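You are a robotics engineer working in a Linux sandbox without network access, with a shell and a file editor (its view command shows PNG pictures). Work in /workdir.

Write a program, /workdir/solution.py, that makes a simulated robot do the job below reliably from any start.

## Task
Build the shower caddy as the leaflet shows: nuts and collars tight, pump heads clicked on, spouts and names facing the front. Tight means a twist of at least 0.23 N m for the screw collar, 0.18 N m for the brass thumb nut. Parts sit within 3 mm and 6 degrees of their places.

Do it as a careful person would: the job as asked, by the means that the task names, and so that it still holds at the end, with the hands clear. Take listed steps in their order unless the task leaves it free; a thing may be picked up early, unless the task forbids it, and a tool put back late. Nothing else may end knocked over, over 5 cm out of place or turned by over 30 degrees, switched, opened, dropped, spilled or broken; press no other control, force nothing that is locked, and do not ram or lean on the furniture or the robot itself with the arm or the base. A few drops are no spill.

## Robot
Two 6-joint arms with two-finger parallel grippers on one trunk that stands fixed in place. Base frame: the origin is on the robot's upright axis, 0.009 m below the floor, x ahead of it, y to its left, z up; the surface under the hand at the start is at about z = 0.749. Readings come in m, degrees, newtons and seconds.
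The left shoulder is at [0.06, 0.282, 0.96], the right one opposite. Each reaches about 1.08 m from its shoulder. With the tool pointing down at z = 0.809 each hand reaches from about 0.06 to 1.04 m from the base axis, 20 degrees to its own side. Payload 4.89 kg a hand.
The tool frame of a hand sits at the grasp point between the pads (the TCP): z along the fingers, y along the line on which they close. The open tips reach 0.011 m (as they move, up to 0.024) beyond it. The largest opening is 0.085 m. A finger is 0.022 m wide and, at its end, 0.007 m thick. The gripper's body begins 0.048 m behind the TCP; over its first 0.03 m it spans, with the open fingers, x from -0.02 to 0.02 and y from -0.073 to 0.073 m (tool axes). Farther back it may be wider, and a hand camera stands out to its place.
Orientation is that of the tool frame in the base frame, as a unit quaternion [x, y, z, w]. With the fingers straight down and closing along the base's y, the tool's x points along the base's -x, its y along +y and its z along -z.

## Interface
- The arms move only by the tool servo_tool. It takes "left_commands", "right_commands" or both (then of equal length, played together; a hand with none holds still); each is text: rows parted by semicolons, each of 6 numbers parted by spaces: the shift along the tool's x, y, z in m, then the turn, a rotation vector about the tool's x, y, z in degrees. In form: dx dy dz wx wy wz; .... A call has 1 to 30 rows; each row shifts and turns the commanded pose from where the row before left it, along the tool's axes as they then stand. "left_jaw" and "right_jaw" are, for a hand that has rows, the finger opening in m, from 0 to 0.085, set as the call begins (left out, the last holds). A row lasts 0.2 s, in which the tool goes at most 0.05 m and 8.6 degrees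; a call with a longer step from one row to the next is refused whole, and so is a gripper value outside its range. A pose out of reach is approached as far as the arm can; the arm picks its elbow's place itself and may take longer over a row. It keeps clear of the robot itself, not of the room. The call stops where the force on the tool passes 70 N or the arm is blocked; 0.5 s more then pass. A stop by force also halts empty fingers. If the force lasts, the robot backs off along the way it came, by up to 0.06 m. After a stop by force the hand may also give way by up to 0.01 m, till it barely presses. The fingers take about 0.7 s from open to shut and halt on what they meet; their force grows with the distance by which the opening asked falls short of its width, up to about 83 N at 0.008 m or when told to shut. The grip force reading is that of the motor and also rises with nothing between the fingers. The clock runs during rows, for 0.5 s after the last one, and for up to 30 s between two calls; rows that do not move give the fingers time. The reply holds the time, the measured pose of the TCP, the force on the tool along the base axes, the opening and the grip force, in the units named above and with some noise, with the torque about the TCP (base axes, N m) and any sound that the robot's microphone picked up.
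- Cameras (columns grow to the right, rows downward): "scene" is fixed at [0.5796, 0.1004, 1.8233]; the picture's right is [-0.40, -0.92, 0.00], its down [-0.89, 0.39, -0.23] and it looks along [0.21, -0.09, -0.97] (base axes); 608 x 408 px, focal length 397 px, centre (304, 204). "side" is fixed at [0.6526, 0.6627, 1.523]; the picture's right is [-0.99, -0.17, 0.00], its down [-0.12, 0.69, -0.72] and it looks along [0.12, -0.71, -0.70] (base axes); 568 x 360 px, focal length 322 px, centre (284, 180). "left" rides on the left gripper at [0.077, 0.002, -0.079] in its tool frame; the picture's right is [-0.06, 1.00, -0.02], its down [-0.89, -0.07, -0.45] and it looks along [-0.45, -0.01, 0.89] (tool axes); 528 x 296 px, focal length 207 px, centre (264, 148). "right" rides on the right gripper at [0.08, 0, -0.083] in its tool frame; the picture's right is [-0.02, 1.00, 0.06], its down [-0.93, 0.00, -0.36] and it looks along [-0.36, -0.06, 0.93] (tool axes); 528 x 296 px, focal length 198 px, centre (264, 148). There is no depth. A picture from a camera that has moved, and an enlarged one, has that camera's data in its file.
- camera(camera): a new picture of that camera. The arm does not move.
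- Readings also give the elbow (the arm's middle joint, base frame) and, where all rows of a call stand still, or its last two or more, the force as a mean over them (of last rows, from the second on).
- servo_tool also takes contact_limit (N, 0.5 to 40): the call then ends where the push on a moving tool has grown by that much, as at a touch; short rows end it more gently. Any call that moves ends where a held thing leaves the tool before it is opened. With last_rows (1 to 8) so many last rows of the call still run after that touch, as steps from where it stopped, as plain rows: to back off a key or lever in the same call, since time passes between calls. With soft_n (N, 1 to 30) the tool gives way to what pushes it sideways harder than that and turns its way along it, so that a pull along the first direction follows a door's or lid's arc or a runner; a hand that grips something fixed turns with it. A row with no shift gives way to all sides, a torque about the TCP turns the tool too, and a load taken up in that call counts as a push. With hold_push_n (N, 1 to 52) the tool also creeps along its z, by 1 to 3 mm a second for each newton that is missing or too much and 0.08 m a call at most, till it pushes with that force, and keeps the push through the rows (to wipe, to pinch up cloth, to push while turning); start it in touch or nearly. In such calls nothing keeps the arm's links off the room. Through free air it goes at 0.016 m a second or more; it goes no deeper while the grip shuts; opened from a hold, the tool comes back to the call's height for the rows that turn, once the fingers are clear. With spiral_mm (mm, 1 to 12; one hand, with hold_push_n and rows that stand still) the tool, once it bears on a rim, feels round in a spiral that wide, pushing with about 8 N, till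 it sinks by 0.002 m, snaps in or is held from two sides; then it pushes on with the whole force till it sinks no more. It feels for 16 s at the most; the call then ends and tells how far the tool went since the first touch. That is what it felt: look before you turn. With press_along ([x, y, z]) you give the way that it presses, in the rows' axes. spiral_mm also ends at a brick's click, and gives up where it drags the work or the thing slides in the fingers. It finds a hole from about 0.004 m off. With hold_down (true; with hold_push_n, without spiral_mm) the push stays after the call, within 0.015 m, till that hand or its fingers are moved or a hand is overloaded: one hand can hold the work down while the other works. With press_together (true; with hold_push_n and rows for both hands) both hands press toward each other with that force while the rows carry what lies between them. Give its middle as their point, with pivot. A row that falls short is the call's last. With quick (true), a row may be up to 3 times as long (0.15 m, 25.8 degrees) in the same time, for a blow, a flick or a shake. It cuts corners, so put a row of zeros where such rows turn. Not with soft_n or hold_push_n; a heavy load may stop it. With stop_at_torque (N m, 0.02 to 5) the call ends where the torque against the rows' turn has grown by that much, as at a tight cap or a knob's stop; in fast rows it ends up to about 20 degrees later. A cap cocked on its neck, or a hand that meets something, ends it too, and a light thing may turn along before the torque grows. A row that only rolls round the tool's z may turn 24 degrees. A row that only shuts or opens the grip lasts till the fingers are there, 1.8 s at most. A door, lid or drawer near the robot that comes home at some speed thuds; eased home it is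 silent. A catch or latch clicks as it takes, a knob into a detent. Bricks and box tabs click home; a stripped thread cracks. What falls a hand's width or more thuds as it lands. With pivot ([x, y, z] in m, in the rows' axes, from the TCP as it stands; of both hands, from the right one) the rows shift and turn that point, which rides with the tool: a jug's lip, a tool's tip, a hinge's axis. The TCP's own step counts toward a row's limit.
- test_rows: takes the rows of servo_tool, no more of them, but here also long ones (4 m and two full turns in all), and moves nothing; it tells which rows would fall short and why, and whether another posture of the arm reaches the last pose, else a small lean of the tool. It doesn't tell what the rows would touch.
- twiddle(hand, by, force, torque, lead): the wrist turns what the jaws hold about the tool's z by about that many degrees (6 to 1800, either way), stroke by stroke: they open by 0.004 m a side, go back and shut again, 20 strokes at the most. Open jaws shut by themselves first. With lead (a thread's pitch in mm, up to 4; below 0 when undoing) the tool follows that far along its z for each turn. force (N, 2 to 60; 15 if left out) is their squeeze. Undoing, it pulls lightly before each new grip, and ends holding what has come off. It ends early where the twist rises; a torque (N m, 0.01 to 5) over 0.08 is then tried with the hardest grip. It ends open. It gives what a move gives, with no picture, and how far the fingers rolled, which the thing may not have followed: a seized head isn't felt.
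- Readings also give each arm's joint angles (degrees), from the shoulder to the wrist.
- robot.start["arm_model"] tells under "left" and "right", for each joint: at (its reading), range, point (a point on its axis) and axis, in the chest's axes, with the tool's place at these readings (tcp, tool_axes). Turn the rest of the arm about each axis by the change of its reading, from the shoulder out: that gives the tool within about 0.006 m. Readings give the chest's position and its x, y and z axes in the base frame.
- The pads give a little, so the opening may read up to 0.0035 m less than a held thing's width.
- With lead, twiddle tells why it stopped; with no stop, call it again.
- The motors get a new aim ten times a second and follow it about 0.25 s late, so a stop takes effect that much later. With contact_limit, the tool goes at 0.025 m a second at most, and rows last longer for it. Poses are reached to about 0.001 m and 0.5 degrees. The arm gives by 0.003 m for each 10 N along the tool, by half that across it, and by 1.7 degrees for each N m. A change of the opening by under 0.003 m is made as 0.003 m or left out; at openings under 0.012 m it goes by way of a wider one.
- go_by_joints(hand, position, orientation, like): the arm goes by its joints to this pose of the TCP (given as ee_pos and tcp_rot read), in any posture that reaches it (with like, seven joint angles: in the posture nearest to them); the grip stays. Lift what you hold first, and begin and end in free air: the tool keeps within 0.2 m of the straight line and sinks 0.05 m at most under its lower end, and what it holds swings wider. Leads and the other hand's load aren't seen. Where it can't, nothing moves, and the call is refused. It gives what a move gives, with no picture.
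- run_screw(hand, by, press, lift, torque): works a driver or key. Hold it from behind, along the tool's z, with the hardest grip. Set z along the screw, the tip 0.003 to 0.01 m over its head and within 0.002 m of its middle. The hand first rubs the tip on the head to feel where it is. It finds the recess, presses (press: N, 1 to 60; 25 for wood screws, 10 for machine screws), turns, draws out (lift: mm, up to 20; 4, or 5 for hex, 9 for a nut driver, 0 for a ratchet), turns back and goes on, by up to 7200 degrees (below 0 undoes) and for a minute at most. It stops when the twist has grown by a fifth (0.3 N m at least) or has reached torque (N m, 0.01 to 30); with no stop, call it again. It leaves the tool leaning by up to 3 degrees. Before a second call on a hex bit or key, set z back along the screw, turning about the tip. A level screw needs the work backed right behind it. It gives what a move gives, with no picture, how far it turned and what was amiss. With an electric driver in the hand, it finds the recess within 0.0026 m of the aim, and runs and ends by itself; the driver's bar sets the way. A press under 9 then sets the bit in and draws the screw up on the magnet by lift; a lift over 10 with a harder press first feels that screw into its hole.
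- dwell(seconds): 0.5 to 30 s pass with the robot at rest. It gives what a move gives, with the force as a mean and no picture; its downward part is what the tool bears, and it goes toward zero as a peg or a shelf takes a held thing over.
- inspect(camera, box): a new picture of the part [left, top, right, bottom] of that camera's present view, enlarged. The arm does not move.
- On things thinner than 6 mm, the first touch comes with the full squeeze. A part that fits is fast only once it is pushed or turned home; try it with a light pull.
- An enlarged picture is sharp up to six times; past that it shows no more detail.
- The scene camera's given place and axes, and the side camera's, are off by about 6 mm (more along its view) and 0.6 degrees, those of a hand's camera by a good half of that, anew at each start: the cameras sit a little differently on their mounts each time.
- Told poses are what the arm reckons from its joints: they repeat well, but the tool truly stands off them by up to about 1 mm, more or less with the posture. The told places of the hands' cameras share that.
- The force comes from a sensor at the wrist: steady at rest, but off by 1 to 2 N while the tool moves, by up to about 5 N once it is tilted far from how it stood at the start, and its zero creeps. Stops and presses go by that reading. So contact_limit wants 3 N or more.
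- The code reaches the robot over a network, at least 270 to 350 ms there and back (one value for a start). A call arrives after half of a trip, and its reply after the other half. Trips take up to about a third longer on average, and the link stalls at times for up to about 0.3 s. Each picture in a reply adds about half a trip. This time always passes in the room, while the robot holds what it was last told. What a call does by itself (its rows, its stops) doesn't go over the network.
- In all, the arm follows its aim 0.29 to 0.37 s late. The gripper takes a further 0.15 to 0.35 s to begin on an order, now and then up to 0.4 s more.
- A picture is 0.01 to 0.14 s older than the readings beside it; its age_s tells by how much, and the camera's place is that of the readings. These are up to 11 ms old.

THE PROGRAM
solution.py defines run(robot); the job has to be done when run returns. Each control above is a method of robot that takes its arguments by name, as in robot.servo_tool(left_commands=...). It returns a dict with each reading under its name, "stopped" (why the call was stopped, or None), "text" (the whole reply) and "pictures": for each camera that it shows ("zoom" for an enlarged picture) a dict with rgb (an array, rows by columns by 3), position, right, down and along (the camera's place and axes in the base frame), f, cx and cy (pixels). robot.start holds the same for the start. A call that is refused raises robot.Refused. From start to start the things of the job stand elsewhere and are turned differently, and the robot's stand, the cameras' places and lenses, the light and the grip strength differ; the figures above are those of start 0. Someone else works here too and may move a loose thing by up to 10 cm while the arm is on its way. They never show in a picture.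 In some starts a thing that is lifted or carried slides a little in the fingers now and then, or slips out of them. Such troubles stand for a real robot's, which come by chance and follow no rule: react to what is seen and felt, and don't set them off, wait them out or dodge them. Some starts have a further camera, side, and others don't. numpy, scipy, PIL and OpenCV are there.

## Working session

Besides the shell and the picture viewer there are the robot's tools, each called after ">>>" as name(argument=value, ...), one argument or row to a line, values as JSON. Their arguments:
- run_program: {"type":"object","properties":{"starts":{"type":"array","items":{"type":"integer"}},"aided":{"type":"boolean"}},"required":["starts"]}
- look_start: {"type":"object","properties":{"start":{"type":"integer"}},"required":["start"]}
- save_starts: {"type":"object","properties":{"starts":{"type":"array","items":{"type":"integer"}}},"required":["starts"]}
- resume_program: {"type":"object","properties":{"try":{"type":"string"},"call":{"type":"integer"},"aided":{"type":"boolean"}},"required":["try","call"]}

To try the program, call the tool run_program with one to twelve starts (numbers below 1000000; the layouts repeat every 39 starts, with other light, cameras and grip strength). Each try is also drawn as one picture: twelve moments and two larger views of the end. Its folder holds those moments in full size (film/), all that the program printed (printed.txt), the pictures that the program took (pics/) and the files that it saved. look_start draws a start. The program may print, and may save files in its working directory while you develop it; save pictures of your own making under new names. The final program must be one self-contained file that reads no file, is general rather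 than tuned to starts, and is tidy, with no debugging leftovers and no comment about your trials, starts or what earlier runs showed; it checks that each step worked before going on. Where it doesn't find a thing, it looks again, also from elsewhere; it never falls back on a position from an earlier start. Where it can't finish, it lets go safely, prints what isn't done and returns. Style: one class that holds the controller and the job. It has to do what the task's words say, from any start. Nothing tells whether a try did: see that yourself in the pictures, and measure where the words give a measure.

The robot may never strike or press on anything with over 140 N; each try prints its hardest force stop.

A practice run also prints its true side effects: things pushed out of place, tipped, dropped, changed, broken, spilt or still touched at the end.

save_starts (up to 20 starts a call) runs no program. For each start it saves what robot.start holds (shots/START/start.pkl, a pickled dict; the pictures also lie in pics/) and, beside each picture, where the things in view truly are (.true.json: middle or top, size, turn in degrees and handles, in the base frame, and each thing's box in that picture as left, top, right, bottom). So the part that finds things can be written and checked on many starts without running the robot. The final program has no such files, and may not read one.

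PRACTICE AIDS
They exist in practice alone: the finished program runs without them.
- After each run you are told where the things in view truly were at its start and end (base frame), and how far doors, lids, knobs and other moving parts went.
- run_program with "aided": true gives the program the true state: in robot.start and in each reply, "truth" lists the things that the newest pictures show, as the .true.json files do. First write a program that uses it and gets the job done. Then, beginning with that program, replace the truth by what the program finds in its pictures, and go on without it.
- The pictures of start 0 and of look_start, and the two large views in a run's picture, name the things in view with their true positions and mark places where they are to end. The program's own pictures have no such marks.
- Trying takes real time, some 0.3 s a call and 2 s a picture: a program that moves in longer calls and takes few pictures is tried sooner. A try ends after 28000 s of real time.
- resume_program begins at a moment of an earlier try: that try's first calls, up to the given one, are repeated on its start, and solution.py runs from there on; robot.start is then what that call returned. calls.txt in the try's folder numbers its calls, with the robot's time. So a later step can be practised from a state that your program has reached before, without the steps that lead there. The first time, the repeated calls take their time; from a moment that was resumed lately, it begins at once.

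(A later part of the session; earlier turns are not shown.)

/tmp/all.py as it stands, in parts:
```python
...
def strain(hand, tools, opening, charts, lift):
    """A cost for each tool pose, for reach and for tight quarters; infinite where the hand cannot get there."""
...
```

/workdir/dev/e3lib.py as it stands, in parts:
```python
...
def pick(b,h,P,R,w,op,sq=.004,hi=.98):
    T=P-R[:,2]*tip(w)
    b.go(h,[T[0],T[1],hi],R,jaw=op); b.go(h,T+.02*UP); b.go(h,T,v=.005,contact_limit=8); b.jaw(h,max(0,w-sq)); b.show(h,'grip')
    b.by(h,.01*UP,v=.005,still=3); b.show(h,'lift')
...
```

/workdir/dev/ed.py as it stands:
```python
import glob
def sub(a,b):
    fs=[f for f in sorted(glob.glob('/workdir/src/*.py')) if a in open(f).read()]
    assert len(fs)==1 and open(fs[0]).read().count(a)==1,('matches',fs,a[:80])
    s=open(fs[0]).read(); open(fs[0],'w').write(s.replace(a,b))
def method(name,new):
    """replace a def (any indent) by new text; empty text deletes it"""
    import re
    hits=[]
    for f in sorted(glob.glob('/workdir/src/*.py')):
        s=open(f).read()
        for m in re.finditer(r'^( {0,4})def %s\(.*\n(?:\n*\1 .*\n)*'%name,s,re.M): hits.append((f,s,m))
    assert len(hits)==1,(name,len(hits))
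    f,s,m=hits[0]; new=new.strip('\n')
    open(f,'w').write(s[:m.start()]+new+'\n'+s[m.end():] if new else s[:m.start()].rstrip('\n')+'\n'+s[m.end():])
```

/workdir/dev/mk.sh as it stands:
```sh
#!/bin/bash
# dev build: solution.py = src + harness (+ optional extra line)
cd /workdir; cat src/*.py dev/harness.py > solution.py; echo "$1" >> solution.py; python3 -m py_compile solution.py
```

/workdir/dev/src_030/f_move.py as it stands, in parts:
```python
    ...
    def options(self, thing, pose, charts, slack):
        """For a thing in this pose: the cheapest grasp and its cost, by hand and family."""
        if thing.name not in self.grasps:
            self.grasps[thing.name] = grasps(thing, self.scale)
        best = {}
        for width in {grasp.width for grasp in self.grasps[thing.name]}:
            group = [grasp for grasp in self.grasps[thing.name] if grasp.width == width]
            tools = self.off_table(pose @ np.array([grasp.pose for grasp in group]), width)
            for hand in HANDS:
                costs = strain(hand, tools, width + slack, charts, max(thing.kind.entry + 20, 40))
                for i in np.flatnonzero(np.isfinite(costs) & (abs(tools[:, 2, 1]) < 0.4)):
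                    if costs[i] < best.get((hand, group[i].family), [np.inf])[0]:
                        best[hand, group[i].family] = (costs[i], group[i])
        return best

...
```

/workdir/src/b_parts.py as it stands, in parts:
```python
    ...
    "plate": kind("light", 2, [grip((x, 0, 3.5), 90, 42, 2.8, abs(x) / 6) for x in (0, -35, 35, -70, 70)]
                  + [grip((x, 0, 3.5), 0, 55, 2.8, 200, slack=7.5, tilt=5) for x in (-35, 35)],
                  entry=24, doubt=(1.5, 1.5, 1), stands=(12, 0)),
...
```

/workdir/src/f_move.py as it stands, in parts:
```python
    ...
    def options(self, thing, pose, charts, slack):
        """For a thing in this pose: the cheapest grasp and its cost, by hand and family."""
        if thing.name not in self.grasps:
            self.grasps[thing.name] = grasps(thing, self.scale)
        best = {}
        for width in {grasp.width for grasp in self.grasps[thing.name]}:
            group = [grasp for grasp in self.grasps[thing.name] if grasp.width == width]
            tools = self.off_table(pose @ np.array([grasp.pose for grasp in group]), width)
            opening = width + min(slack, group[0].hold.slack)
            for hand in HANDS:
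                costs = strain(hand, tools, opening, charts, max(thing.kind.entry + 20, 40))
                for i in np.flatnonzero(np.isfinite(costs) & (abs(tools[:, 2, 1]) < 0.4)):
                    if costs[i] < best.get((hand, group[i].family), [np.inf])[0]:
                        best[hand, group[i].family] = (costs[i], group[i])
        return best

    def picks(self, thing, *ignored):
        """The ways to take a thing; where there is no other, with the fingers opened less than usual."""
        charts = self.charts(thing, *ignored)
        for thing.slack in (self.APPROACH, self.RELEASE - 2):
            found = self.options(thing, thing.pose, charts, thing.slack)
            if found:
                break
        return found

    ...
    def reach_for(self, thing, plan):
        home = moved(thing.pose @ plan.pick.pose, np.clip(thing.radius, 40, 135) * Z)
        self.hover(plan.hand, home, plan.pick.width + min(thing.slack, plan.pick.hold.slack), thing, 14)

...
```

>>> run_program(
  starts=[34,1,2,3],
)

```text
start 34: the program ran to its end; ended at 90 s after 50 calls; force stops 0; side effects: none; picture: runs/031_start34/film.png
truly, at the start (base frame, m): caddy base middle [0.871, -0.043, 0.797], turned -94.0 degrees; green caddy bottle middle [0.948, 0.231, 0.794], turned 82.0 degrees; dip tube pump middle [0.832, -0.347, 0.812], turned -113.0 degrees; green name plate middle [0.728, -0.373, 0.755], turned 84.0 degrees; orange caddy bottle middle [0.86, 0.182, 0.794], turned -150.0 degrees; dip tube pump middle [0.817, -0.397, 0.812], turned 172.0 degrees; orange name plate middle [0.738, -0.295, 0.755], turned -97.0 degrees; pink caddy bottle middle [1.051, 0.265, 0.794], turned 51.0 degrees; dip tube pump middle [0.803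, -0.447, 0.812], turned 84.0 degrees; pink name plate middle [0.747, -0.218, 0.755], turned -97.0 degrees; lock plate middle [0.716, -0.029, 0.752], turned 71.0 degrees; white drip tray middle [0.636, -0.045, 0.745], turned -98.0 degrees; screw collar middle [0.625, -0.254, 0.743], turned -104.0 degrees; pump head middle [0.735, 0.162, 0.745], turned -9.0 degrees; screw collar middle [0.654, 0.186, 0.743], turned -100.0 degrees; pump head middle [0.84, 0.313, 0.745], turned -147.0 degrees
truly, at the end (base frame, m): caddy base middle [0.871, -0.043, 0.797], turned -94.0 degrees; green caddy bottle middle [0.948, 0.231, 0.794], turned 82.0 degrees; dip tube pump middle [0.832, -0.347, 0.812], turned -113.0 degrees; green name plate middle [0.728, -0.373, 0.755], turned 84.0 degrees; orange caddy bottle middle [0.86, 0.182, 0.794], turned -150.0 degrees; dip tube pump middle [0.817, -0.397, 0.812], turned 172.0 degrees; orange name plate middle [0.738, -0.295, 0.755], turned -97.0 degrees; pink caddy bottle middle [1.051, 0.265, 0.794], turned 51.0 degrees; dip tube pump middle [0.803, -0.447, 0.812], turned 84.0 degrees; pink name plate middle [0.747, -0.218, 0.755], turned -97.0 degrees; lock plate middle [0.716, -0.029, 0.752], turned 71.0 degrees; white drip tray middle [0.636, -0.045, 0.745], turned -98.0 degrees; screw collar middle [0.625, -0.254, 0.743], turned -104.0 degrees; pump head middle [0.735, 0.162, 0.745], turned -9.0 degrees; screw collar middle [0.654, 0.186, 0.743], turned -100.0 degrees; pump head middle [0.84, 0.313, 0.745], turned -147.0 degrees
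the plate was not gripped: it is not between the fingers
the plate was not gripped: it is not between the fingers

start 1: the program ran to its end; ended at 89 s after 50 calls; force stops 0; side effects: none; picture: runs/031_start1/film.png
truly, at the start (base frame, m): caddy base middle [0.853, -0.026, 0.796], turned -79.0 degrees; green caddy bottle middle [0.888, 0.196, 0.793], turned -168.0 degrees; dip tube pump middle [0.841, -0.292, 0.811], turned 19.0 degrees; green name plate middle [0.699, -0.241, 0.751], turned -109.0 degrees; orange caddy bottle middle [0.973, 0.316, 0.793], turned 60.0 degrees; dip tube pump middle [0.801, -0.329, 0.811], turned 1.0 degrees; orange name plate middle [0.644, -0.397, 0.751], turned -109.0 degrees; pink caddy bottle middle [0.845, 0.292, 0.793], turned -79.0 degrees; dip tube pump middle [0.76, -0.367, 0.811], turned 175.0 degrees; pink name plate middle [0.667, -0.331, 0.751], turned 72.0 degrees; lock plate middle [0.723, 0.028, 0.746], turned -86.0 degrees; white drip tray middle [0.635, 0.064, 0.741], turned -89.0 degrees; screw collar middle [0.781, 0.249, 0.739], turned -102.0 degrees; pump head middle [0.651, 0.234, 0.741], turned -82.0 degrees; screw collar middle [0.752, 0.318, 0.739], turned -107.0 degrees; pump head middle [0.686, 0.343, 0.741], turned -140.0 degrees
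truly, at the end (base frame, m): caddy base middle [0.853, -0.026, 0.796], turned -79.0 degrees; green caddy bottle middle [0.888, 0.196, 0.793], turned -168.0 degrees; dip tube pump middle [0.841, -0.292, 0.811], turned 19.0 degrees; green name plate middle [0.699, -0.241, 0.751], turned -109.0 degrees; orange caddy bottle middle [0.973, 0.316, 0.793], turned 60.0 degrees; dip tube pump middle [0.801, -0.329, 0.811], turned 1.0 degrees; orange name plate middle [0.644, -0.397, 0.751], turned -109.0 degrees; pink caddy bottle middle [0.845, 0.292, 0.793], turned -79.0 degrees; dip tube pump middle [0.76, -0.367, 0.811], turned 175.0 degrees; pink name plate middle [0.667, -0.331, 0.751], turned 72.0 degrees; lock plate middle [0.723, 0.028, 0.746], turned -86.0 degrees; white drip tray middle [0.635, 0.064, 0.741], turned -89.0 degrees; screw collar middle [0.781, 0.249, 0.739], turned -102.0 degrees; pump head middle [0.651, 0.234, 0.741], turned -82.0 degrees; screw collar middle [0.752, 0.318, 0.739], turned -107.0 degrees; pump head middle [0.686, 0.343, 0.741], turned -140.0 degrees
the plate was not gripped: it is not between the fingers
the plate was not gripped: it is not between the fingers

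start 2: the program ran to its end; ended at 89 s after 50 calls; force stops 0; side effects: none; picture: runs/031_start2/film.png
truly, at the start (base frame, m): caddy base middle [0.846, 0.013, 0.796], turned -81.0 degrees; green caddy bottle middle [0.954, 0.302, 0.792], turned -160.0 degrees; dip tube pump middle [0.908, -0.254, 0.81], turned -39.0 degrees; green name plate middle [0.775, -0.343, 0.752], turned 81.0 degrees; orange caddy bottle middle [0.846, 0.362, 0.792], turned 102.0 degrees; dip tube pump middle [0.939, -0.296, 0.81], turned -123.0 degrees; orange name plate middle [0.787, -0.264, 0.752], turned 81.0 degrees; pink caddy bottle middle [0.876, 0.251, 0.792], turned 3.0 degrees; dip tube pump middle [0.971, -0.339, 0.81], turned -9.0 degrees; pink name plate middle [0.799, -0.185, 0.752], turned 82.0 degrees; lock plate middle [0.653, 0.053, 0.748], turned -102.0 degrees; white drip tray middle [0.728, 0.034, 0.742], turned 90.0 degrees; screw collar middle [0.66, 0.31, 0.74], turned 59.0 degrees; pump head middle [0.682, 0.222, 0.743], turned -71.0 degrees; screw collar middle [0.814, 0.239, 0.74], turned -64.0 degrees; pump head middle [0.747, 0.212, 0.743], turned 91.0 degrees
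truly, at the end (base frame, m): caddy base middle [0.846, 0.013, 0.796], turned -81.0 degrees; green caddy bottle middle [0.954, 0.302, 0.792], turned -160.0 degrees; dip tube pump middle [0.908, -0.254, 0.81], turned -39.0 degrees; green name plate middle [0.775, -0.343, 0.752], turned 81.0 degrees; orange caddy bottle middle [0.846, 0.362, 0.792], turned 102.0 degrees; dip tube pump middle [0.939, -0.296, 0.81], turned -123.0 degrees; orange name plate middle [0.787, -0.264, 0.752], turned 81.0 degrees; pink caddy bottle middle [0.876, 0.251, 0.792], turned 3.0 degrees; dip tube pump middle [0.971, -0.339, 0.81], turned -9.0 degrees; pink name plate middle [0.799, -0.185, 0.752], turned 82.0 degrees; lock plate middle [0.653, 0.053, 0.748], turned -102.0 degrees; white drip tray middle [0.728, 0.034, 0.742], turned 90.0 degrees; screw collar middle [0.66, 0.31, 0.74], turned 59.0 degrees; pump head middle [0.682, 0.222, 0.743], turned -71.0 degrees; screw collar middle [0.814, 0.239, 0.74], turned -64.0 degrees; pump head middle [0.747, 0.212, 0.743], turned 91.0 degrees
the plate was not gripped: it is not between the fingers
the plate was not gripped: it is not between the fingers

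start 3: the program ran to its end; ended at 87 s after 50 calls; force stops 0; side effects: none; picture: runs/031_start3/film.png
truly, at the start (base frame, m): caddy base middle [0.865, -0.191, 0.798], turned 59.0 degrees; green caddy bottle middle [1.027, 0.258, 0.795], turned -77.0 degrees; dip tube pump middle [0.912, -0.452, 0.812], turned -105.0 degrees; green name plate middle [0.769, -0.394, 0.756], turned 89.0 degrees; orange caddy bottle middle [0.795, 0.33, 0.795], turned 45.0 degrees; dip tube pump middle [0.876, -0.489, 0.812], turned -77.0 degrees; orange name plate middle [0.768, -0.548, 0.756], turned 89.0 degrees; pink caddy bottle middle [0.951, 0.256, 0.795], turned 44.0 degrees; dip tube pump middle [0.841, -0.526, 0.812], turned -6.0 degrees; pink name plate middle [0.768, -0.471, 0.756], turned 89.0 degrees; lock plate middle [0.668, -0.193, 0.753], turned -85.0 degrees; white drip tray middle [0.77, -0.129, 0.746], turned -110.0 degrees; screw collar middle [0.85, 0.136, 0.745], turned -87.0 degrees; pump head middle [0.707, -0.475, 0.747], turned -100.0 degrees; screw collar middle [0.781, 0.163, 0.745], turned -67.0 degrees; pump head middle [0.812, 0.25, 0.747], turned -148.0 degrees
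truly, at the end (base frame, m): caddy base middle [0.865, -0.191, 0.798], turned 59.0 degrees; green caddy bottle middle [1.027, 0.258, 0.795], turned -77.0 degrees; dip tube pump middle [0.912, -0.452, 0.812], turned -105.0 degrees; green name plate middle [0.769, -0.394, 0.756], turned 89.0 degrees; orange caddy bottle middle [0.795, 0.33, 0.795], turned 45.0 degrees; dip tube pump middle [0.876, -0.489, 0.812], turned -77.0 degrees; orange name plate middle [0.768, -0.548, 0.756], turned 89.0 degrees; pink caddy bottle middle [0.951, 0.256, 0.795], turned 44.0 degrees; dip tube pump middle [0.841, -0.526, 0.812], turned -6.0 degrees; pink name plate middle [0.768, -0.471, 0.756], turned 89.0 degrees; lock plate middle [0.668, -0.193, 0.753], turned -85.0 degrees; white drip tray middle [0.77, -0.129, 0.746], turned -110.0 degrees; screw collar middle [0.85, 0.136, 0.745], turned -87.0 degrees; pump head middle [0.707, -0.475, 0.747], turned -100.0 degrees; screw collar middle [0.781, 0.163, 0.745], turned -67.0 degrees; pump head middle [0.812, 0.25, 0.747], turned -148.0 degrees
the plate was not gripped: it is not between the fingers
the plate was not gripped: it is not between the fingers
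```

```bash
cd /workdir/dev; for s in 34 1 2 3; do grep -E "LOOK" ../runs/031_start$s/log.txt | cut -c1-60; grep -B3 '!!! take' ../runs/031_start$s/log.txt | head -3 | cut -c1-150; done
```

```text
  23.8 #32 LOOK s=0.9448 z=735.9 missing []
  69.1 #38   . l 6 conta=6 [704.7 -60.6 770. ] F [-0.3 -0.2  0.5] T 0.02 -0.04 0.02 gap 59.2 0 e64 s8
  69.1 #38 feel False [-0.1 -0.6  0.2]
  70.9 #39   . l 1 left_=0.0429 [704.9 -60.6 770. ] F [-0.4 -0.4  0.4] T 0.05 -0.04 0.01 gap 43.0 0 e64 s8
  22.8 #32 LOOK s=0.9925 z=731.6 missing []
  68.3 #38   . r 5 conta=6 [724.7  -6.6 764.6] F [-0.8 -0.2  0.2] T 0.03 -0.13 0.01 gap 62.4 0 e70 s18
  68.3 #38 feel False [-0.2  0.6  0.1]
  69.9 #39   . r 1 right=0.0455 [724.8  -6.7 764.2] F [-0.2 -0.2 -0.1] T 0.01 -0.03 0.01 gap 45.1 0 e69 s18
  22.8 #32 LOOK s=0.9599 z=733.9 missing []
  68.1 #38   . l 6 conta=6 [646.   19.7 768. ] F [-0.1  0.  -0.2] T 0.03 0.01 0.01 gap 60.5 0 e86 s11
  68.1 #38 feel False [ 0.3 -0.4  0.1]
  69.6 #39   . l 1 left_=0.0437 [646.   19.8 767.8] F [0.1 0.1 0. ] T 0.01 0.03 0.01 gap 44.3 0 e86 s11
  22.1 #32 LOOK s=0.9282 z=738.7 missing []
  66.3 #38   . r 5 conta=6 [ 671.1 -224.9  771.3] F [ 0.  -0.5  0. ] T 0.08 -0.02 0.02 gap 59.1 0 e99 s1
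  66.3 #38 feel False [-0.1 -0.   0.1]
  67.9 #39   . r 1 right=0.042 [ 671.1 -224.9  771.4] F [ 0.  -0.5  0. ] T 0.07 -0.01 0.02 gap 42.2 0 e99 s1
```

```bash
cd /workdir/dev; cat > p25.py <<'EOF'
from ed import *
method('grip','''
def grip(point, closing, width, room, cost=0, flip=0, roll=0, tilt=50):
    """A pinch at a point, along each closing direction, that may reach `room` past it and lean by up to `tilt`.

    With flip 180 it comes from below; with roll 90 it closes on the thing's top and bottom.
    """
    return Record(point=np.array(point, float), closing=np.atleast_1d(closing), width=width, room=room,
                  cost=cost, flip=flip, roll=roll, tilts=range(-tilt, tilt + 1, 5))
''')
sub('0, 55, 2.8, 200, slack=7.5, tilt=5)','0, 43.3, 2.8, 200, tilt=5)')
sub('''            opening = width + min(slack, group[0].hold.slack)
''','')
sub('costs = strain(hand, tools, opening, charts, max(thing','costs = strain(hand, tools, width + slack, charts, max(thing')
sub('min(thing.slack, plan.pick.hold.slack)','thing.slack')
EOF
python3 p25.py; ./mk.sh "
def run(robot):
    c = _S.c = CaddyBuilder(_R(robot)); c.first_look(); t = c.known('plate')[0]
    for k in range(2):
        try:
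            picks = such(c.picks(t), lambda g: g.hold.cost == 200); stop, plan = c.stopover(t, picks, picks); c.reach_for(t, plan); c.take(t, plan); print('gap', c.gap(plan.hand), plan.pick.width); c.put_down(stop); print('ok', stop[:3, 3], heading(stop))
        except RuntimeError as e: print(e); c.free_hands()
"
```

```text
(no output)
```

>>> run_program(
  starts=[34],
)

```text
start 34: the program ran to its end; ended at 101 s after 58 calls; force stops 0; side effects: none; picture: runs/032_start34/film.png
truly, at the start (base frame, m): caddy base middle [0.871, -0.043, 0.797], turned -94.0 degrees; green caddy bottle middle [0.948, 0.231, 0.794], turned 82.0 degrees; dip tube pump middle [0.832, -0.347, 0.812], turned -113.0 degrees; green name plate middle [0.728, -0.373, 0.755], turned 84.0 degrees; orange caddy bottle middle [0.86, 0.182, 0.794], turned -150.0 degrees; dip tube pump middle [0.817, -0.397, 0.812], turned 172.0 degrees; orange name plate middle [0.738, -0.295, 0.755], turned -97.0 degrees; pink caddy bottle middle [1.051, 0.265, 0.794], turned 51.0 degrees; dip tube pump middle [0.803, -0.447, 0.812], turned 84.0 degrees; pink name plate middle [0.747, -0.218, 0.755], turned -97.0 degrees; lock plate middle [0.716, -0.029, 0.752], turned 71.0 degrees; white drip tray middle [0.636, -0.045, 0.745], turned -98.0 degrees; screw collar middle [0.625, -0.254, 0.743], turned -104.0 degrees; pump head middle [0.735, 0.162, 0.745], turned -9.0 degrees; screw collar middle [0.654, 0.186, 0.743], turned -100.0 degrees; pump head middle [0.84, 0.313, 0.745], turned -147.0 degrees
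truly, at the end (base frame, m): caddy base middle [0.871, -0.043, 0.797], turned -94.0 degrees; green caddy bottle middle [0.948, 0.231, 0.794], turned 82.0 degrees; dip tube pump middle [0.832, -0.347, 0.812], turned -113.0 degrees; green name plate middle [0.728, -0.373, 0.755], turned 84.0 degrees; orange caddy bottle middle [0.86, 0.182, 0.794], turned -150.0 degrees; dip tube pump middle [0.817, -0.397, 0.812], turned 172.0 degrees; orange name plate middle [0.738, -0.295, 0.755], turned -97.0 degrees; pink caddy bottle middle [1.051, 0.265, 0.794], turned 51.0 degrees; dip tube pump middle [0.803, -0.447, 0.812], turned 84.0 degrees; pink name plate middle [0.747, -0.218, 0.755], turned -97.0 degrees; lock plate middle [0.684, 0.445, 0.739], turned 90.0 degrees; white drip tray middle [0.636, -0.045, 0.745], turned -98.0 degrees; screw collar middle [0.625, -0.254, 0.743], turned -104.0 degrees; pump head middle [0.735, 0.162, 0.745], turned -9.0 degrees; screw collar middle [0.654, 0.186, 0.743], turned -100.0 degrees; pump head middle [0.84, 0.313, 0.745], turned -147.0 degrees
gap 40.300000000000004 40.90889087638492
ok [684.  444.  735.9] 89.99999999999999
gap 40.300000000000004 40.90889087638492
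ok [684.  444.  735.9] 89.99999999999999
```

```bash
cd /workdir/dev; ./mk.sh
```

```text
(no output)
```

>>> run_program(
  starts=[31,37,78,79,80,81,82,83],
)

```text
start 31: the program ran to its end; ended at 1307 s after 616 calls; force stops 0; side effects: none; picture: runs/033_start31/film.png
truly, at the start (base frame, m): caddy base middle [0.893, 0.029, 0.806], turned -85.0 degrees; green caddy bottle middle [0.809, 0.409, 0.803], turned 7.0 degrees; dip tube pump middle [0.901, -0.211, 0.821], turned 96.0 degrees; green name plate middle [0.777, -0.344, 0.762], turned -82.0 degrees; orange caddy bottle middle [0.902, 0.25, 0.803], turned -15.0 degrees; dip tube pump middle [0.922, -0.261, 0.821], turned 36.0 degrees; orange name plate middle [0.765, -0.264, 0.762], turned 98.0 degrees; pink caddy bottle middle [0.714, 0.444, 0.803], turned 62.0 degrees; dip tube pump middle [0.942, -0.311, 0.821], turned -40.0 degrees; pink name plate middle [0.789, -0.425, 0.762], turned -82.0 degrees; lock plate middle [0.713, 0.033, 0.758], turned -85.0 degrees; white drip tray middle [0.644, 0.041, 0.751], turned -86.0 degrees; screw collar middle [0.666, 0.308, 0.75], turned -76.0 degrees; pump head middle [0.622, 0.193, 0.752], turned -45.0 degrees; screw collar middle [0.759, 0.276, 0.75], turned -113.0 degrees; pump head middle [0.78, 0.319, 0.752], turned 25.0 degrees
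truly, at the end (base frame, m): caddy base middle [0.829, -0.001, 0.806], turned -86.0 degrees; green caddy bottle middle [0.851, 0.069, 0.81], turned 4.0 degrees; dip tube pump middle [0.851, 0.069, 0.837], turned 85.0 degrees; green name plate middle [0.766, 0.063, 0.763], turned -86.0 degrees; orange caddy bottle middle [0.856, 0.001, 0.81], turned 4.0 degrees; dip tube pump middle [0.856, 0.001, 0.837], turned 75.0 degrees; orange name plate middle [0.772, -0.006, 0.763], turned -86.0 degrees; pink caddy bottle middle [0.861, -0.068, 0.81], turned 94.0 degrees; dip tube pump middle [0.861, -0.068, 0.837], turned -49.0 degrees; pink name plate middle [0.777, -0.074, 0.763], turned -85.0 degrees; lock plate middle [0.855, 0.0, 0.849], turned -86.0 degrees; white drip tray middle [0.804, -0.003, 0.758], turned -86.0 degrees; screw collar middle [0.856, 0.001, 0.868], turned 129.0 degrees; pump head middle [0.846, -0.069, 0.905], turned -86.0 degrees; screw collar middle [0.861, -0.068, 0.868], turned 86.0 degrees; pump head middle [0.835, 0.068, 0.905], turned -85.0 degrees
The caddy is built.

start 37: the program ran to its end; ended at 1806 s after 862 calls; force stops 0; side effects: none; picture: runs/033_start37/film.png
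truly, at the start (base frame, m): caddy base middle [0.903, 0.062, 0.805], turned -92.0 degrees; green caddy bottle middle [0.914, 0.411, 0.801], turned 84.0 degrees; dip tube pump middle [0.872, -0.152, 0.82], turned 91.0 degrees; green name plate middle [0.737, -0.298, 0.759], turned 90.0 degrees; orange caddy bottle middle [0.867, 0.55, 0.801], turned -16.0 degrees; dip tube pump middle [0.884, -0.207, 0.82], turned 113.0 degrees; orange name plate middle [0.738, -0.382, 0.759], turned 90.0 degrees; pink caddy bottle middle [0.956, 0.289, 0.801], turned 57.0 degrees; dip tube pump middle [0.894, -0.262, 0.82], turned 33.0 degrees; pink name plate middle [0.737, -0.214, 0.759], turned 90.0 degrees; lock plate middle [0.716, 0.048, 0.755], turned -101.0 degrees; white drip tray middle [0.626, 0.013, 0.748], turned -92.0 degrees; screw collar middle [0.744, 0.25, 0.746], turned -107.0 degrees; pump head middle [0.625, 0.202, 0.749], turned -4.0 degrees; screw collar middle [0.793, 0.393, 0.746], turned -83.0 degrees; pump head middle [0.636, 0.292, 0.749], turned -83.0 degrees
truly, at the end (base frame, m): caddy base middle [0.857, 0.063, 0.805], turned -92.0 degrees; green caddy bottle middle [0.888, 0.133, 0.808], turned 86.0 degrees; dip tube pump middle [0.888, 0.132, 0.836], turned 131.0 degrees; green name plate middle [0.801, 0.136, 0.76], turned -92.0 degrees; orange caddy bottle middle [0.884, 0.063, 0.808], turned -2.0 degrees; dip tube pump middle [0.884, 0.063, 0.836], turned 155.0 degrees; orange name plate middle [0.798, 0.066, 0.76], turned -92.0 degrees; pink caddy bottle middle [0.882, -0.009, 0.808], turned 87.0 degrees; dip tube pump middle [0.881, -0.009, 0.836], turned 99.0 degrees; pink name plate middle [0.794, -0.005, 0.76], turned -92.0 degrees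; lock plate middle [0.884, 0.063, 0.849], turned -93.0 degrees; white drip tray middle [0.831, 0.064, 0.755], turned -93.0 degrees; screw collar middle [0.882, -0.009, 0.869], turned 87.0 degrees; pump head middle [0.865, -0.008, 0.906], turned -93.0 degrees; screw collar middle [0.888, 0.133, 0.869], turned 111.0 degrees; pump head middle [0.868, 0.064, 0.906], turned -92.0 degrees
Mishap: the name sits askew
Mishap: the name sits askew
Mishap: the name sits askew
The caddy is built.

start 78: the program ran to its end; ended at 1311 s after 598 calls; force stops 0; side effects: none; picture: runs/033_start78/film.png
truly, at the start (base frame, m): caddy base middle [0.898, -0.05, 0.816], turned -103.0 degrees; green caddy bottle middle [0.801, 0.374, 0.813], turned 141.0 degrees; dip tube pump middle [0.846, -0.282, 0.832], turned -121.0 degrees; green name plate middle [0.738, -0.358, 0.77], turned -71.0 degrees; orange caddy bottle middle [0.825, 0.216, 0.813], turned -49.0 degrees; dip tube pump middle [0.869, -0.334, 0.832], turned 146.0 degrees; orange name plate middle [0.765, -0.439, 0.77], turned -71.0 degrees; pink caddy bottle middle [0.96, 0.333, 0.813], turned -91.0 degrees; dip tube pump middle [0.891, -0.386, 0.832], turned 96.0 degrees; pink name plate middle [0.711, -0.277, 0.77], turned 109.0 degrees; lock plate middle [0.734, -0.087, 0.764], turned -81.0 degrees; white drip tray middle [0.635, -0.028, 0.758], turned -95.0 degrees; screw collar middle [0.727, 0.182, 0.757], turned -94.0 degrees; pump head middle [0.665, 0.134, 0.759], turned -39.0 degrees; screw collar middle [0.655, -0.388, 0.757], turned -75.0 degrees; pump head middle [0.659, 0.233, 0.759], turned -88.0 degrees
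truly, at the end (base frame, m): caddy base middle [0.863, -0.022, 0.816], turned -90.0 degrees; green caddy bottle middle [0.892, 0.05, 0.82], turned 178.0 degrees; dip tube pump middle [0.892, 0.051, 0.848], turned -112.0 degrees; green name plate middle [0.803, 0.051, 0.771], turned -90.0 degrees; orange caddy bottle middle [0.891, -0.022, 0.82], turned -1.0 degrees; dip tube pump middle [0.892, -0.022, 0.848], turned 172.0 degrees; orange name plate middle [0.803, -0.021, 0.771], turned -91.0 degrees; pink caddy bottle middle [0.891, -0.094, 0.82], turned -92.0 degrees; dip tube pump middle [0.891, -0.094, 0.848], turned 156.0 degrees; pink name plate middle [0.803, -0.093, 0.771], turned -90.0 degrees; lock plate middle [0.892, -0.022, 0.861], turned 90.0 degrees; white drip tray middle [0.838, -0.021, 0.766], turned -90.0 degrees; screw collar middle [0.891, -0.022, 0.881], turned -145.0 degrees; pump head middle [0.875, -0.094, 0.92], turned -90.0 degrees; screw collar middle [0.891, -0.094, 0.882], turned -81.0 degrees; pump head middle [0.875, -0.022, 0.92], turned -91.0 degrees
The caddy is built.

start 79: the program ran to its end; ended at 1309 s after 627 calls; force stops 0; side effects: none; picture: runs/033_start79/film.png
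truly, at the start (base frame, m): caddy base middle [0.853, -0.026, 0.796], turned -79.0 degrees; green caddy bottle middle [0.888, 0.196, 0.793], turned -168.0 degrees; dip tube pump middle [0.841, -0.292, 0.811], turned 19.0 degrees; green name plate middle [0.699, -0.241, 0.751], turned -109.0 degrees; orange caddy bottle middle [0.973, 0.316, 0.793], turned 60.0 degrees; dip tube pump middle [0.801, -0.329, 0.811], turned 1.0 degrees; orange name plate middle [0.644, -0.397, 0.751], turned -109.0 degrees; pink caddy bottle middle [0.845, 0.292, 0.793], turned -79.0 degrees; dip tube pump middle [0.76, -0.367, 0.811], turned 175.0 degrees; pink name plate middle [0.667, -0.331, 0.751], turned 72.0 degrees; lock plate middle [0.723, 0.028, 0.746], turned -86.0 degrees; white drip tray middle [0.635, 0.064, 0.741], turned -89.0 degrees; screw collar middle [0.781, 0.249, 0.739], turned -102.0 degrees; pump head middle [0.651, 0.234, 0.741], turned -82.0 degrees; screw collar middle [0.752, 0.318, 0.739], turned -107.0 degrees; pump head middle [0.686, 0.343, 0.741], turned -140.0 degrees
truly, at the end (base frame, m): caddy base middle [0.852, -0.027, 0.796], turned -80.0 degrees; green caddy bottle middle [0.867, 0.047, 0.8], turned -170.0 degrees; dip tube pump middle [0.867, 0.046, 0.827], turned 49.0 degrees; green name plate middle [0.783, 0.032, 0.752], turned -81.0 degrees; orange caddy bottle middle [0.879, -0.023, 0.8], turned 100.0 degrees; dip tube pump middle [0.879, -0.022, 0.827], turned 23.0 degrees; orange name plate middle [0.795, -0.036, 0.752], turned -80.0 degrees; pink caddy bottle middle [0.891, -0.091, 0.8], turned -80.0 degrees; dip tube pump middle [0.89, -0.091, 0.827], turned -162.0 degrees; pink name plate middle [0.806, -0.105, 0.752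], turned -80.0 degrees; lock plate middle [0.88, -0.023, 0.84], turned 100.0 degrees; white drip tray middle [0.827, -0.032, 0.747], turned -80.0 degrees; screw collar middle [0.891, -0.091, 0.859], turned 83.0 degrees; pump head middle [0.875, -0.094, 0.896], turned -80.0 degrees; screw collar middle [0.879, -0.023, 0.859], turned 75.0 degrees; pump head middle [0.864, -0.025, 0.896], turned -80.0 degrees
Mishap: the nut is not where it should be
The caddy is built.

start 80: the program ran to its end; ended at 348 s after 201 calls; force stops 0; side effects: none; picture: runs/033_start80/film.png
truly, at the start (base frame, m): caddy base middle [0.846, 0.013, 0.796], turned -81.0 degrees; green caddy bottle middle [0.954, 0.302, 0.792], turned -160.0 degrees; dip tube pump middle [0.908, -0.254, 0.81], turned -39.0 degrees; green name plate middle [0.775, -0.343, 0.752], turned 81.0 degrees; orange caddy bottle middle [0.846, 0.362, 0.792], turned 102.0 degrees; dip tube pump middle [0.939, -0.296, 0.81], turned -123.0 degrees; orange name plate middle [0.787, -0.264, 0.752], turned 81.0 degrees; pink caddy bottle middle [0.876, 0.251, 0.792], turned 3.0 degrees; dip tube pump middle [0.971, -0.339, 0.81], turned -9.0 degrees; pink name plate middle [0.799, -0.185, 0.752], turned 82.0 degrees; lock plate middle [0.653, 0.053, 0.748], turned -102.0 degrees; white drip tray middle [0.728, 0.034, 0.742], turned 90.0 degrees; screw collar middle [0.66, 0.31, 0.74], turned 59.0 degrees; pump head middle [0.682, 0.222, 0.743], turned -71.0 degrees; screw collar middle [0.814, 0.239, 0.74], turned -64.0 degrees; pump head middle [0.747, 0.212, 0.743], turned 91.0 degrees
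truly, at the end (base frame, m): caddy base middle [0.846, 0.013, 0.796], turned -81.0 degrees; green caddy bottle middle [0.954, 0.302, 0.792], turned -160.0 degrees; dip tube pump middle [0.908, -0.254, 0.81], turned -39.0 degrees; green name plate middle [0.783, -0.344, 0.752], turned 68.0 degrees; orange caddy bottle middle [0.846, 0.362, 0.792], turned 102.0 degrees; dip tube pump middle [0.939, -0.296, 0.81], turned -123.0 degrees; orange name plate middle [0.812, -0.27, 0.752], turned 68.0 degrees; pink caddy bottle middle [0.876, 0.251, 0.792], turned 3.0 degrees; dip tube pump middle [0.971, -0.339, 0.81], turned -9.0 degrees; pink name plate middle [0.843, -0.197, 0.752], turned 67.0 degrees; lock plate middle [0.653, 0.053, 0.748], turned -102.0 degrees; white drip tray middle [0.822, 0.009, 0.749], turned 99.0 degrees; screw collar middle [0.66, 0.31, 0.74], turned 59.0 degrees; pump head middle [0.682, 0.222, 0.743], turned -71.0 degrees; screw collar middle [0.814, 0.239, 0.74], turned -64.0 degrees; pump head middle [0.747, 0.212, 0.743], turned 91.0 degrees
Mishap: the tray sits askew
Mishap: the tray has slipped out of the fingers
Mishap: the tray was not gripped: it is not between the fingers
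Mishap: the tray has slipped out of the fingers
Not done: tray, green bottle, orange bottle, pink bottle, plate, nut, nut, pump, pump, pump, collar, collar, collar, head, head, head, green name, orange name, pink name

start 81: the program ran to its end; ended at 1897 s after 965 calls; force stops 0; side effects: none; picture: runs/033_start81/film.png
truly, at the start (base frame, m): caddy base middle [0.865, -0.191, 0.798], turned 59.0 degrees; green caddy bottle middle [1.027, 0.258, 0.795], turned -77.0 degrees; dip tube pump middle [0.912, -0.452, 0.812], turned -105.0 degrees; green name plate middle [0.769, -0.394, 0.756], turned 89.0 degrees; orange caddy bottle middle [0.795, 0.33, 0.795], turned 45.0 degrees; dip tube pump middle [0.876, -0.489, 0.812], turned -77.0 degrees; orange name plate middle [0.768, -0.548, 0.756], turned 89.0 degrees; pink caddy bottle middle [0.951, 0.256, 0.795], turned 44.0 degrees; dip tube pump middle [0.841, -0.526, 0.812], turned -6.0 degrees; pink name plate middle [0.768, -0.471, 0.756], turned 89.0 degrees; lock plate middle [0.668, -0.193, 0.753], turned -85.0 degrees; white drip tray middle [0.77, -0.129, 0.746], turned -110.0 degrees; screw collar middle [0.85, 0.136, 0.745], turned -87.0 degrees; pump head middle [0.707, -0.475, 0.747], turned -100.0 degrees; screw collar middle [0.781, 0.163, 0.745], turned -67.0 degrees; pump head middle [0.812, 0.25, 0.747], turned -148.0 degrees
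truly, at the end (base frame, m): caddy base middle [0.796, -0.078, 0.798], turned -83.0 degrees; green caddy bottle middle [0.814, -0.011, 0.802], turned -83.0 degrees; dip tube pump middle [0.814, -0.011, 0.827], turned -69.0 degrees; green name plate middle [0.734, -0.02, 0.757], turned -82.0 degrees; orange caddy bottle middle [0.822, -0.074, 0.802], turned 6.0 degrees; dip tube pump middle [0.822, -0.075, 0.827], turned -69.0 degrees; orange name plate middle [0.743, -0.084, 0.757], turned -82.0 degrees; pink caddy bottle middle [0.831, -0.14, 0.802], turned 97.0 degrees; dip tube pump middle [0.831, -0.139, 0.827], turned 27.0 degrees; pink name plate middle [0.751, -0.149, 0.757], turned -83.0 degrees; lock plate middle [0.823, -0.074, 0.839], turned -83.0 degrees; white drip tray middle [0.774, -0.081, 0.753], turned -83.0 degrees; screw collar middle [0.822, -0.074, 0.857], turned 76.0 degrees; pump head middle [0.817, -0.141, 0.892], turned -83.0 degrees; screw collar middle [0.814, -0.011, 0.857], turned 41.0 degrees; pump head middle [0.799, -0.013, 0.892], turned -82.0 degrees
Mishap: the name does not go in
Mishap: the name sits askew
Mishap: the name sits askew
The caddy is built.

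start 82: the program ran to its end; ended at 1293 s after 589 calls; force stops 0; side effects: none; picture: runs/033_start82/film.png
truly, at the start (base frame, m): caddy base middle [0.884, -0.085, 0.801], turned -91.0 degrees; green caddy bottle middle [0.817, 0.265, 0.797], turned -89.0 degrees; dip tube pump middle [0.896, -0.313, 0.816], turned -27.0 degrees; green name plate middle [0.75, -0.43, 0.755], turned 107.0 degrees; orange caddy bottle middle [0.844, 0.151, 0.797], turned -13.0 degrees; dip tube pump middle [0.916, -0.364, 0.816], turned -4.0 degrees; orange name plate middle [0.775, -0.51, 0.755], turned 107.0 degrees; pink caddy bottle middle [0.96, 0.194, 0.797], turned -159.0 degrees; dip tube pump middle [0.936, -0.416, 0.816], turned 136.0 degrees; pink name plate middle [0.726, -0.351, 0.755], turned 107.0 degrees; lock plate middle [0.725, -0.108, 0.751], turned -81.0 degrees; white drip tray middle [0.622, -0.078, 0.744], turned -87.0 degrees; screw collar middle [0.636, 0.196, 0.743], turned 37.0 degrees; pump head middle [0.701, 0.192, 0.745], turned -52.0 degrees; screw collar middle [0.63, 0.121, 0.743], turned -109.0 degrees; pump head middle [0.759, 0.151, 0.745], turned 87.0 degrees
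truly, at the end (base frame, m): caddy base middle [0.855, -0.076, 0.801], turned -91.0 degrees; green caddy bottle middle [0.884, -0.007, 0.804], turned -92.0 degrees; dip tube pump middle [0.883, -0.006, 0.832], turned -53.0 degrees; green name plate middle [0.798, -0.005, 0.756], turned -91.0 degrees; orange caddy bottle middle [0.883, -0.077, 0.804], turned -2.0 degrees; dip tube pump middle [0.883, -0.077, 0.832], turned 37.0 degrees; orange name plate middle [0.796, -0.075, 0.756], turned -91.0 degrees; pink caddy bottle middle [0.881, -0.147, 0.804], turned 179.0 degrees; dip tube pump middle [0.881, -0.147, 0.832], turned 155.0 degrees; pink name plate middle [0.795, -0.146, 0.756], turned -91.0 degrees; lock plate middle [0.883, -0.077, 0.845], turned -91.0 degrees; white drip tray middle [0.83, -0.076, 0.751], turned -91.0 degrees; screw collar middle [0.884, -0.007, 0.864], turned -162.0 degrees; pump head middle [0.867, -0.076, 0.902], turned -92.0 degrees; screw collar middle [0.883, -0.077, 0.864], turned 65.0 degrees; pump head middle [0.865, -0.146, 0.902], turned -91.0 degrees
The caddy is built.

start 83: the program ran to its end; ended at 1460 s after 664 calls; force stops 0; side effects: none; picture: runs/033_start83/film.png
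truly, at the start (base frame, m): caddy base middle [0.887, 0.151, 0.803], turned -93.0 degrees; green caddy bottle middle [0.62, 0.556, 0.799], turned -177.0 degrees; dip tube pump middle [0.954, -0.081, 0.819], turned 144.0 degrees; green name plate middle [0.837, -0.224, 0.754], turned -65.0 degrees; orange caddy bottle middle [0.844, 0.51, 0.799], turned 53.0 degrees; dip tube pump middle [0.966, -0.138, 0.819], turned -101.0 degrees; orange name plate middle [0.875, -0.305, 0.754], turned -65.0 degrees; pink caddy bottle middle [0.859, 0.429, 0.799], turned 22.0 degrees; dip tube pump middle [0.954, -0.211, 0.819], turned 170.0 degrees; pink name plate middle [0.798, -0.143, 0.754], turned 115.0 degrees; lock plate middle [0.728, 0.146, 0.747], turned 100.0 degrees; white drip tray middle [0.654, 0.125, 0.742], turned -76.0 degrees; screw collar middle [0.785, 0.37, 0.741], turned -69.0 degrees; pump head middle [0.622, 0.379, 0.743], turned 79.0 degrees; screw collar middle [0.622, 0.321, 0.741], turned 86.0 degrees; pump head middle [0.782, 0.424, 0.743], turned 84.0 degrees
truly, at the end (base frame, m): caddy base middle [0.862, 0.122, 0.803], turned -80.0 degrees; green caddy bottle middle [0.878, 0.201, 0.807], turned -171.0 degrees; dip tube pump middle [0.878, 0.201, 0.836], turned 163.0 degrees; green name plate middle [0.787, 0.185, 0.755], turned -80.0 degrees; orange caddy bottle middle [0.891, 0.127, 0.807], turned 10.0 degrees; dip tube pump middle [0.891, 0.127, 0.836], turned -109.0 degrees; orange name plate middle [0.8, 0.11, 0.755], turned -80.0 degrees; pink caddy bottle middle [0.905, 0.053, 0.807], turned 10.0 degrees; dip tube pump middle [0.905, 0.053, 0.836], turned -155.0 degrees; pink name plate middle [0.813, 0.036, 0.755], turned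 -80.0 degrees; lock plate middle [0.892, 0.128, 0.85], turned 100.0 degrees; white drip tray middle [0.835, 0.117, 0.75], turned -80.0 degrees; screw collar middle [0.891, 0.127, 0.871], turned -166.0 degrees; pump head middle [0.888, 0.05, 0.912], turned -80.0 degrees; screw collar middle [0.905, 0.053, 0.871], turned 26.0 degrees; pump head middle [0.874, 0.123, 0.912], turned -79.0 degrees
Mishap: the nut was not gripped: it is not between the fingers
The caddy is built.
```

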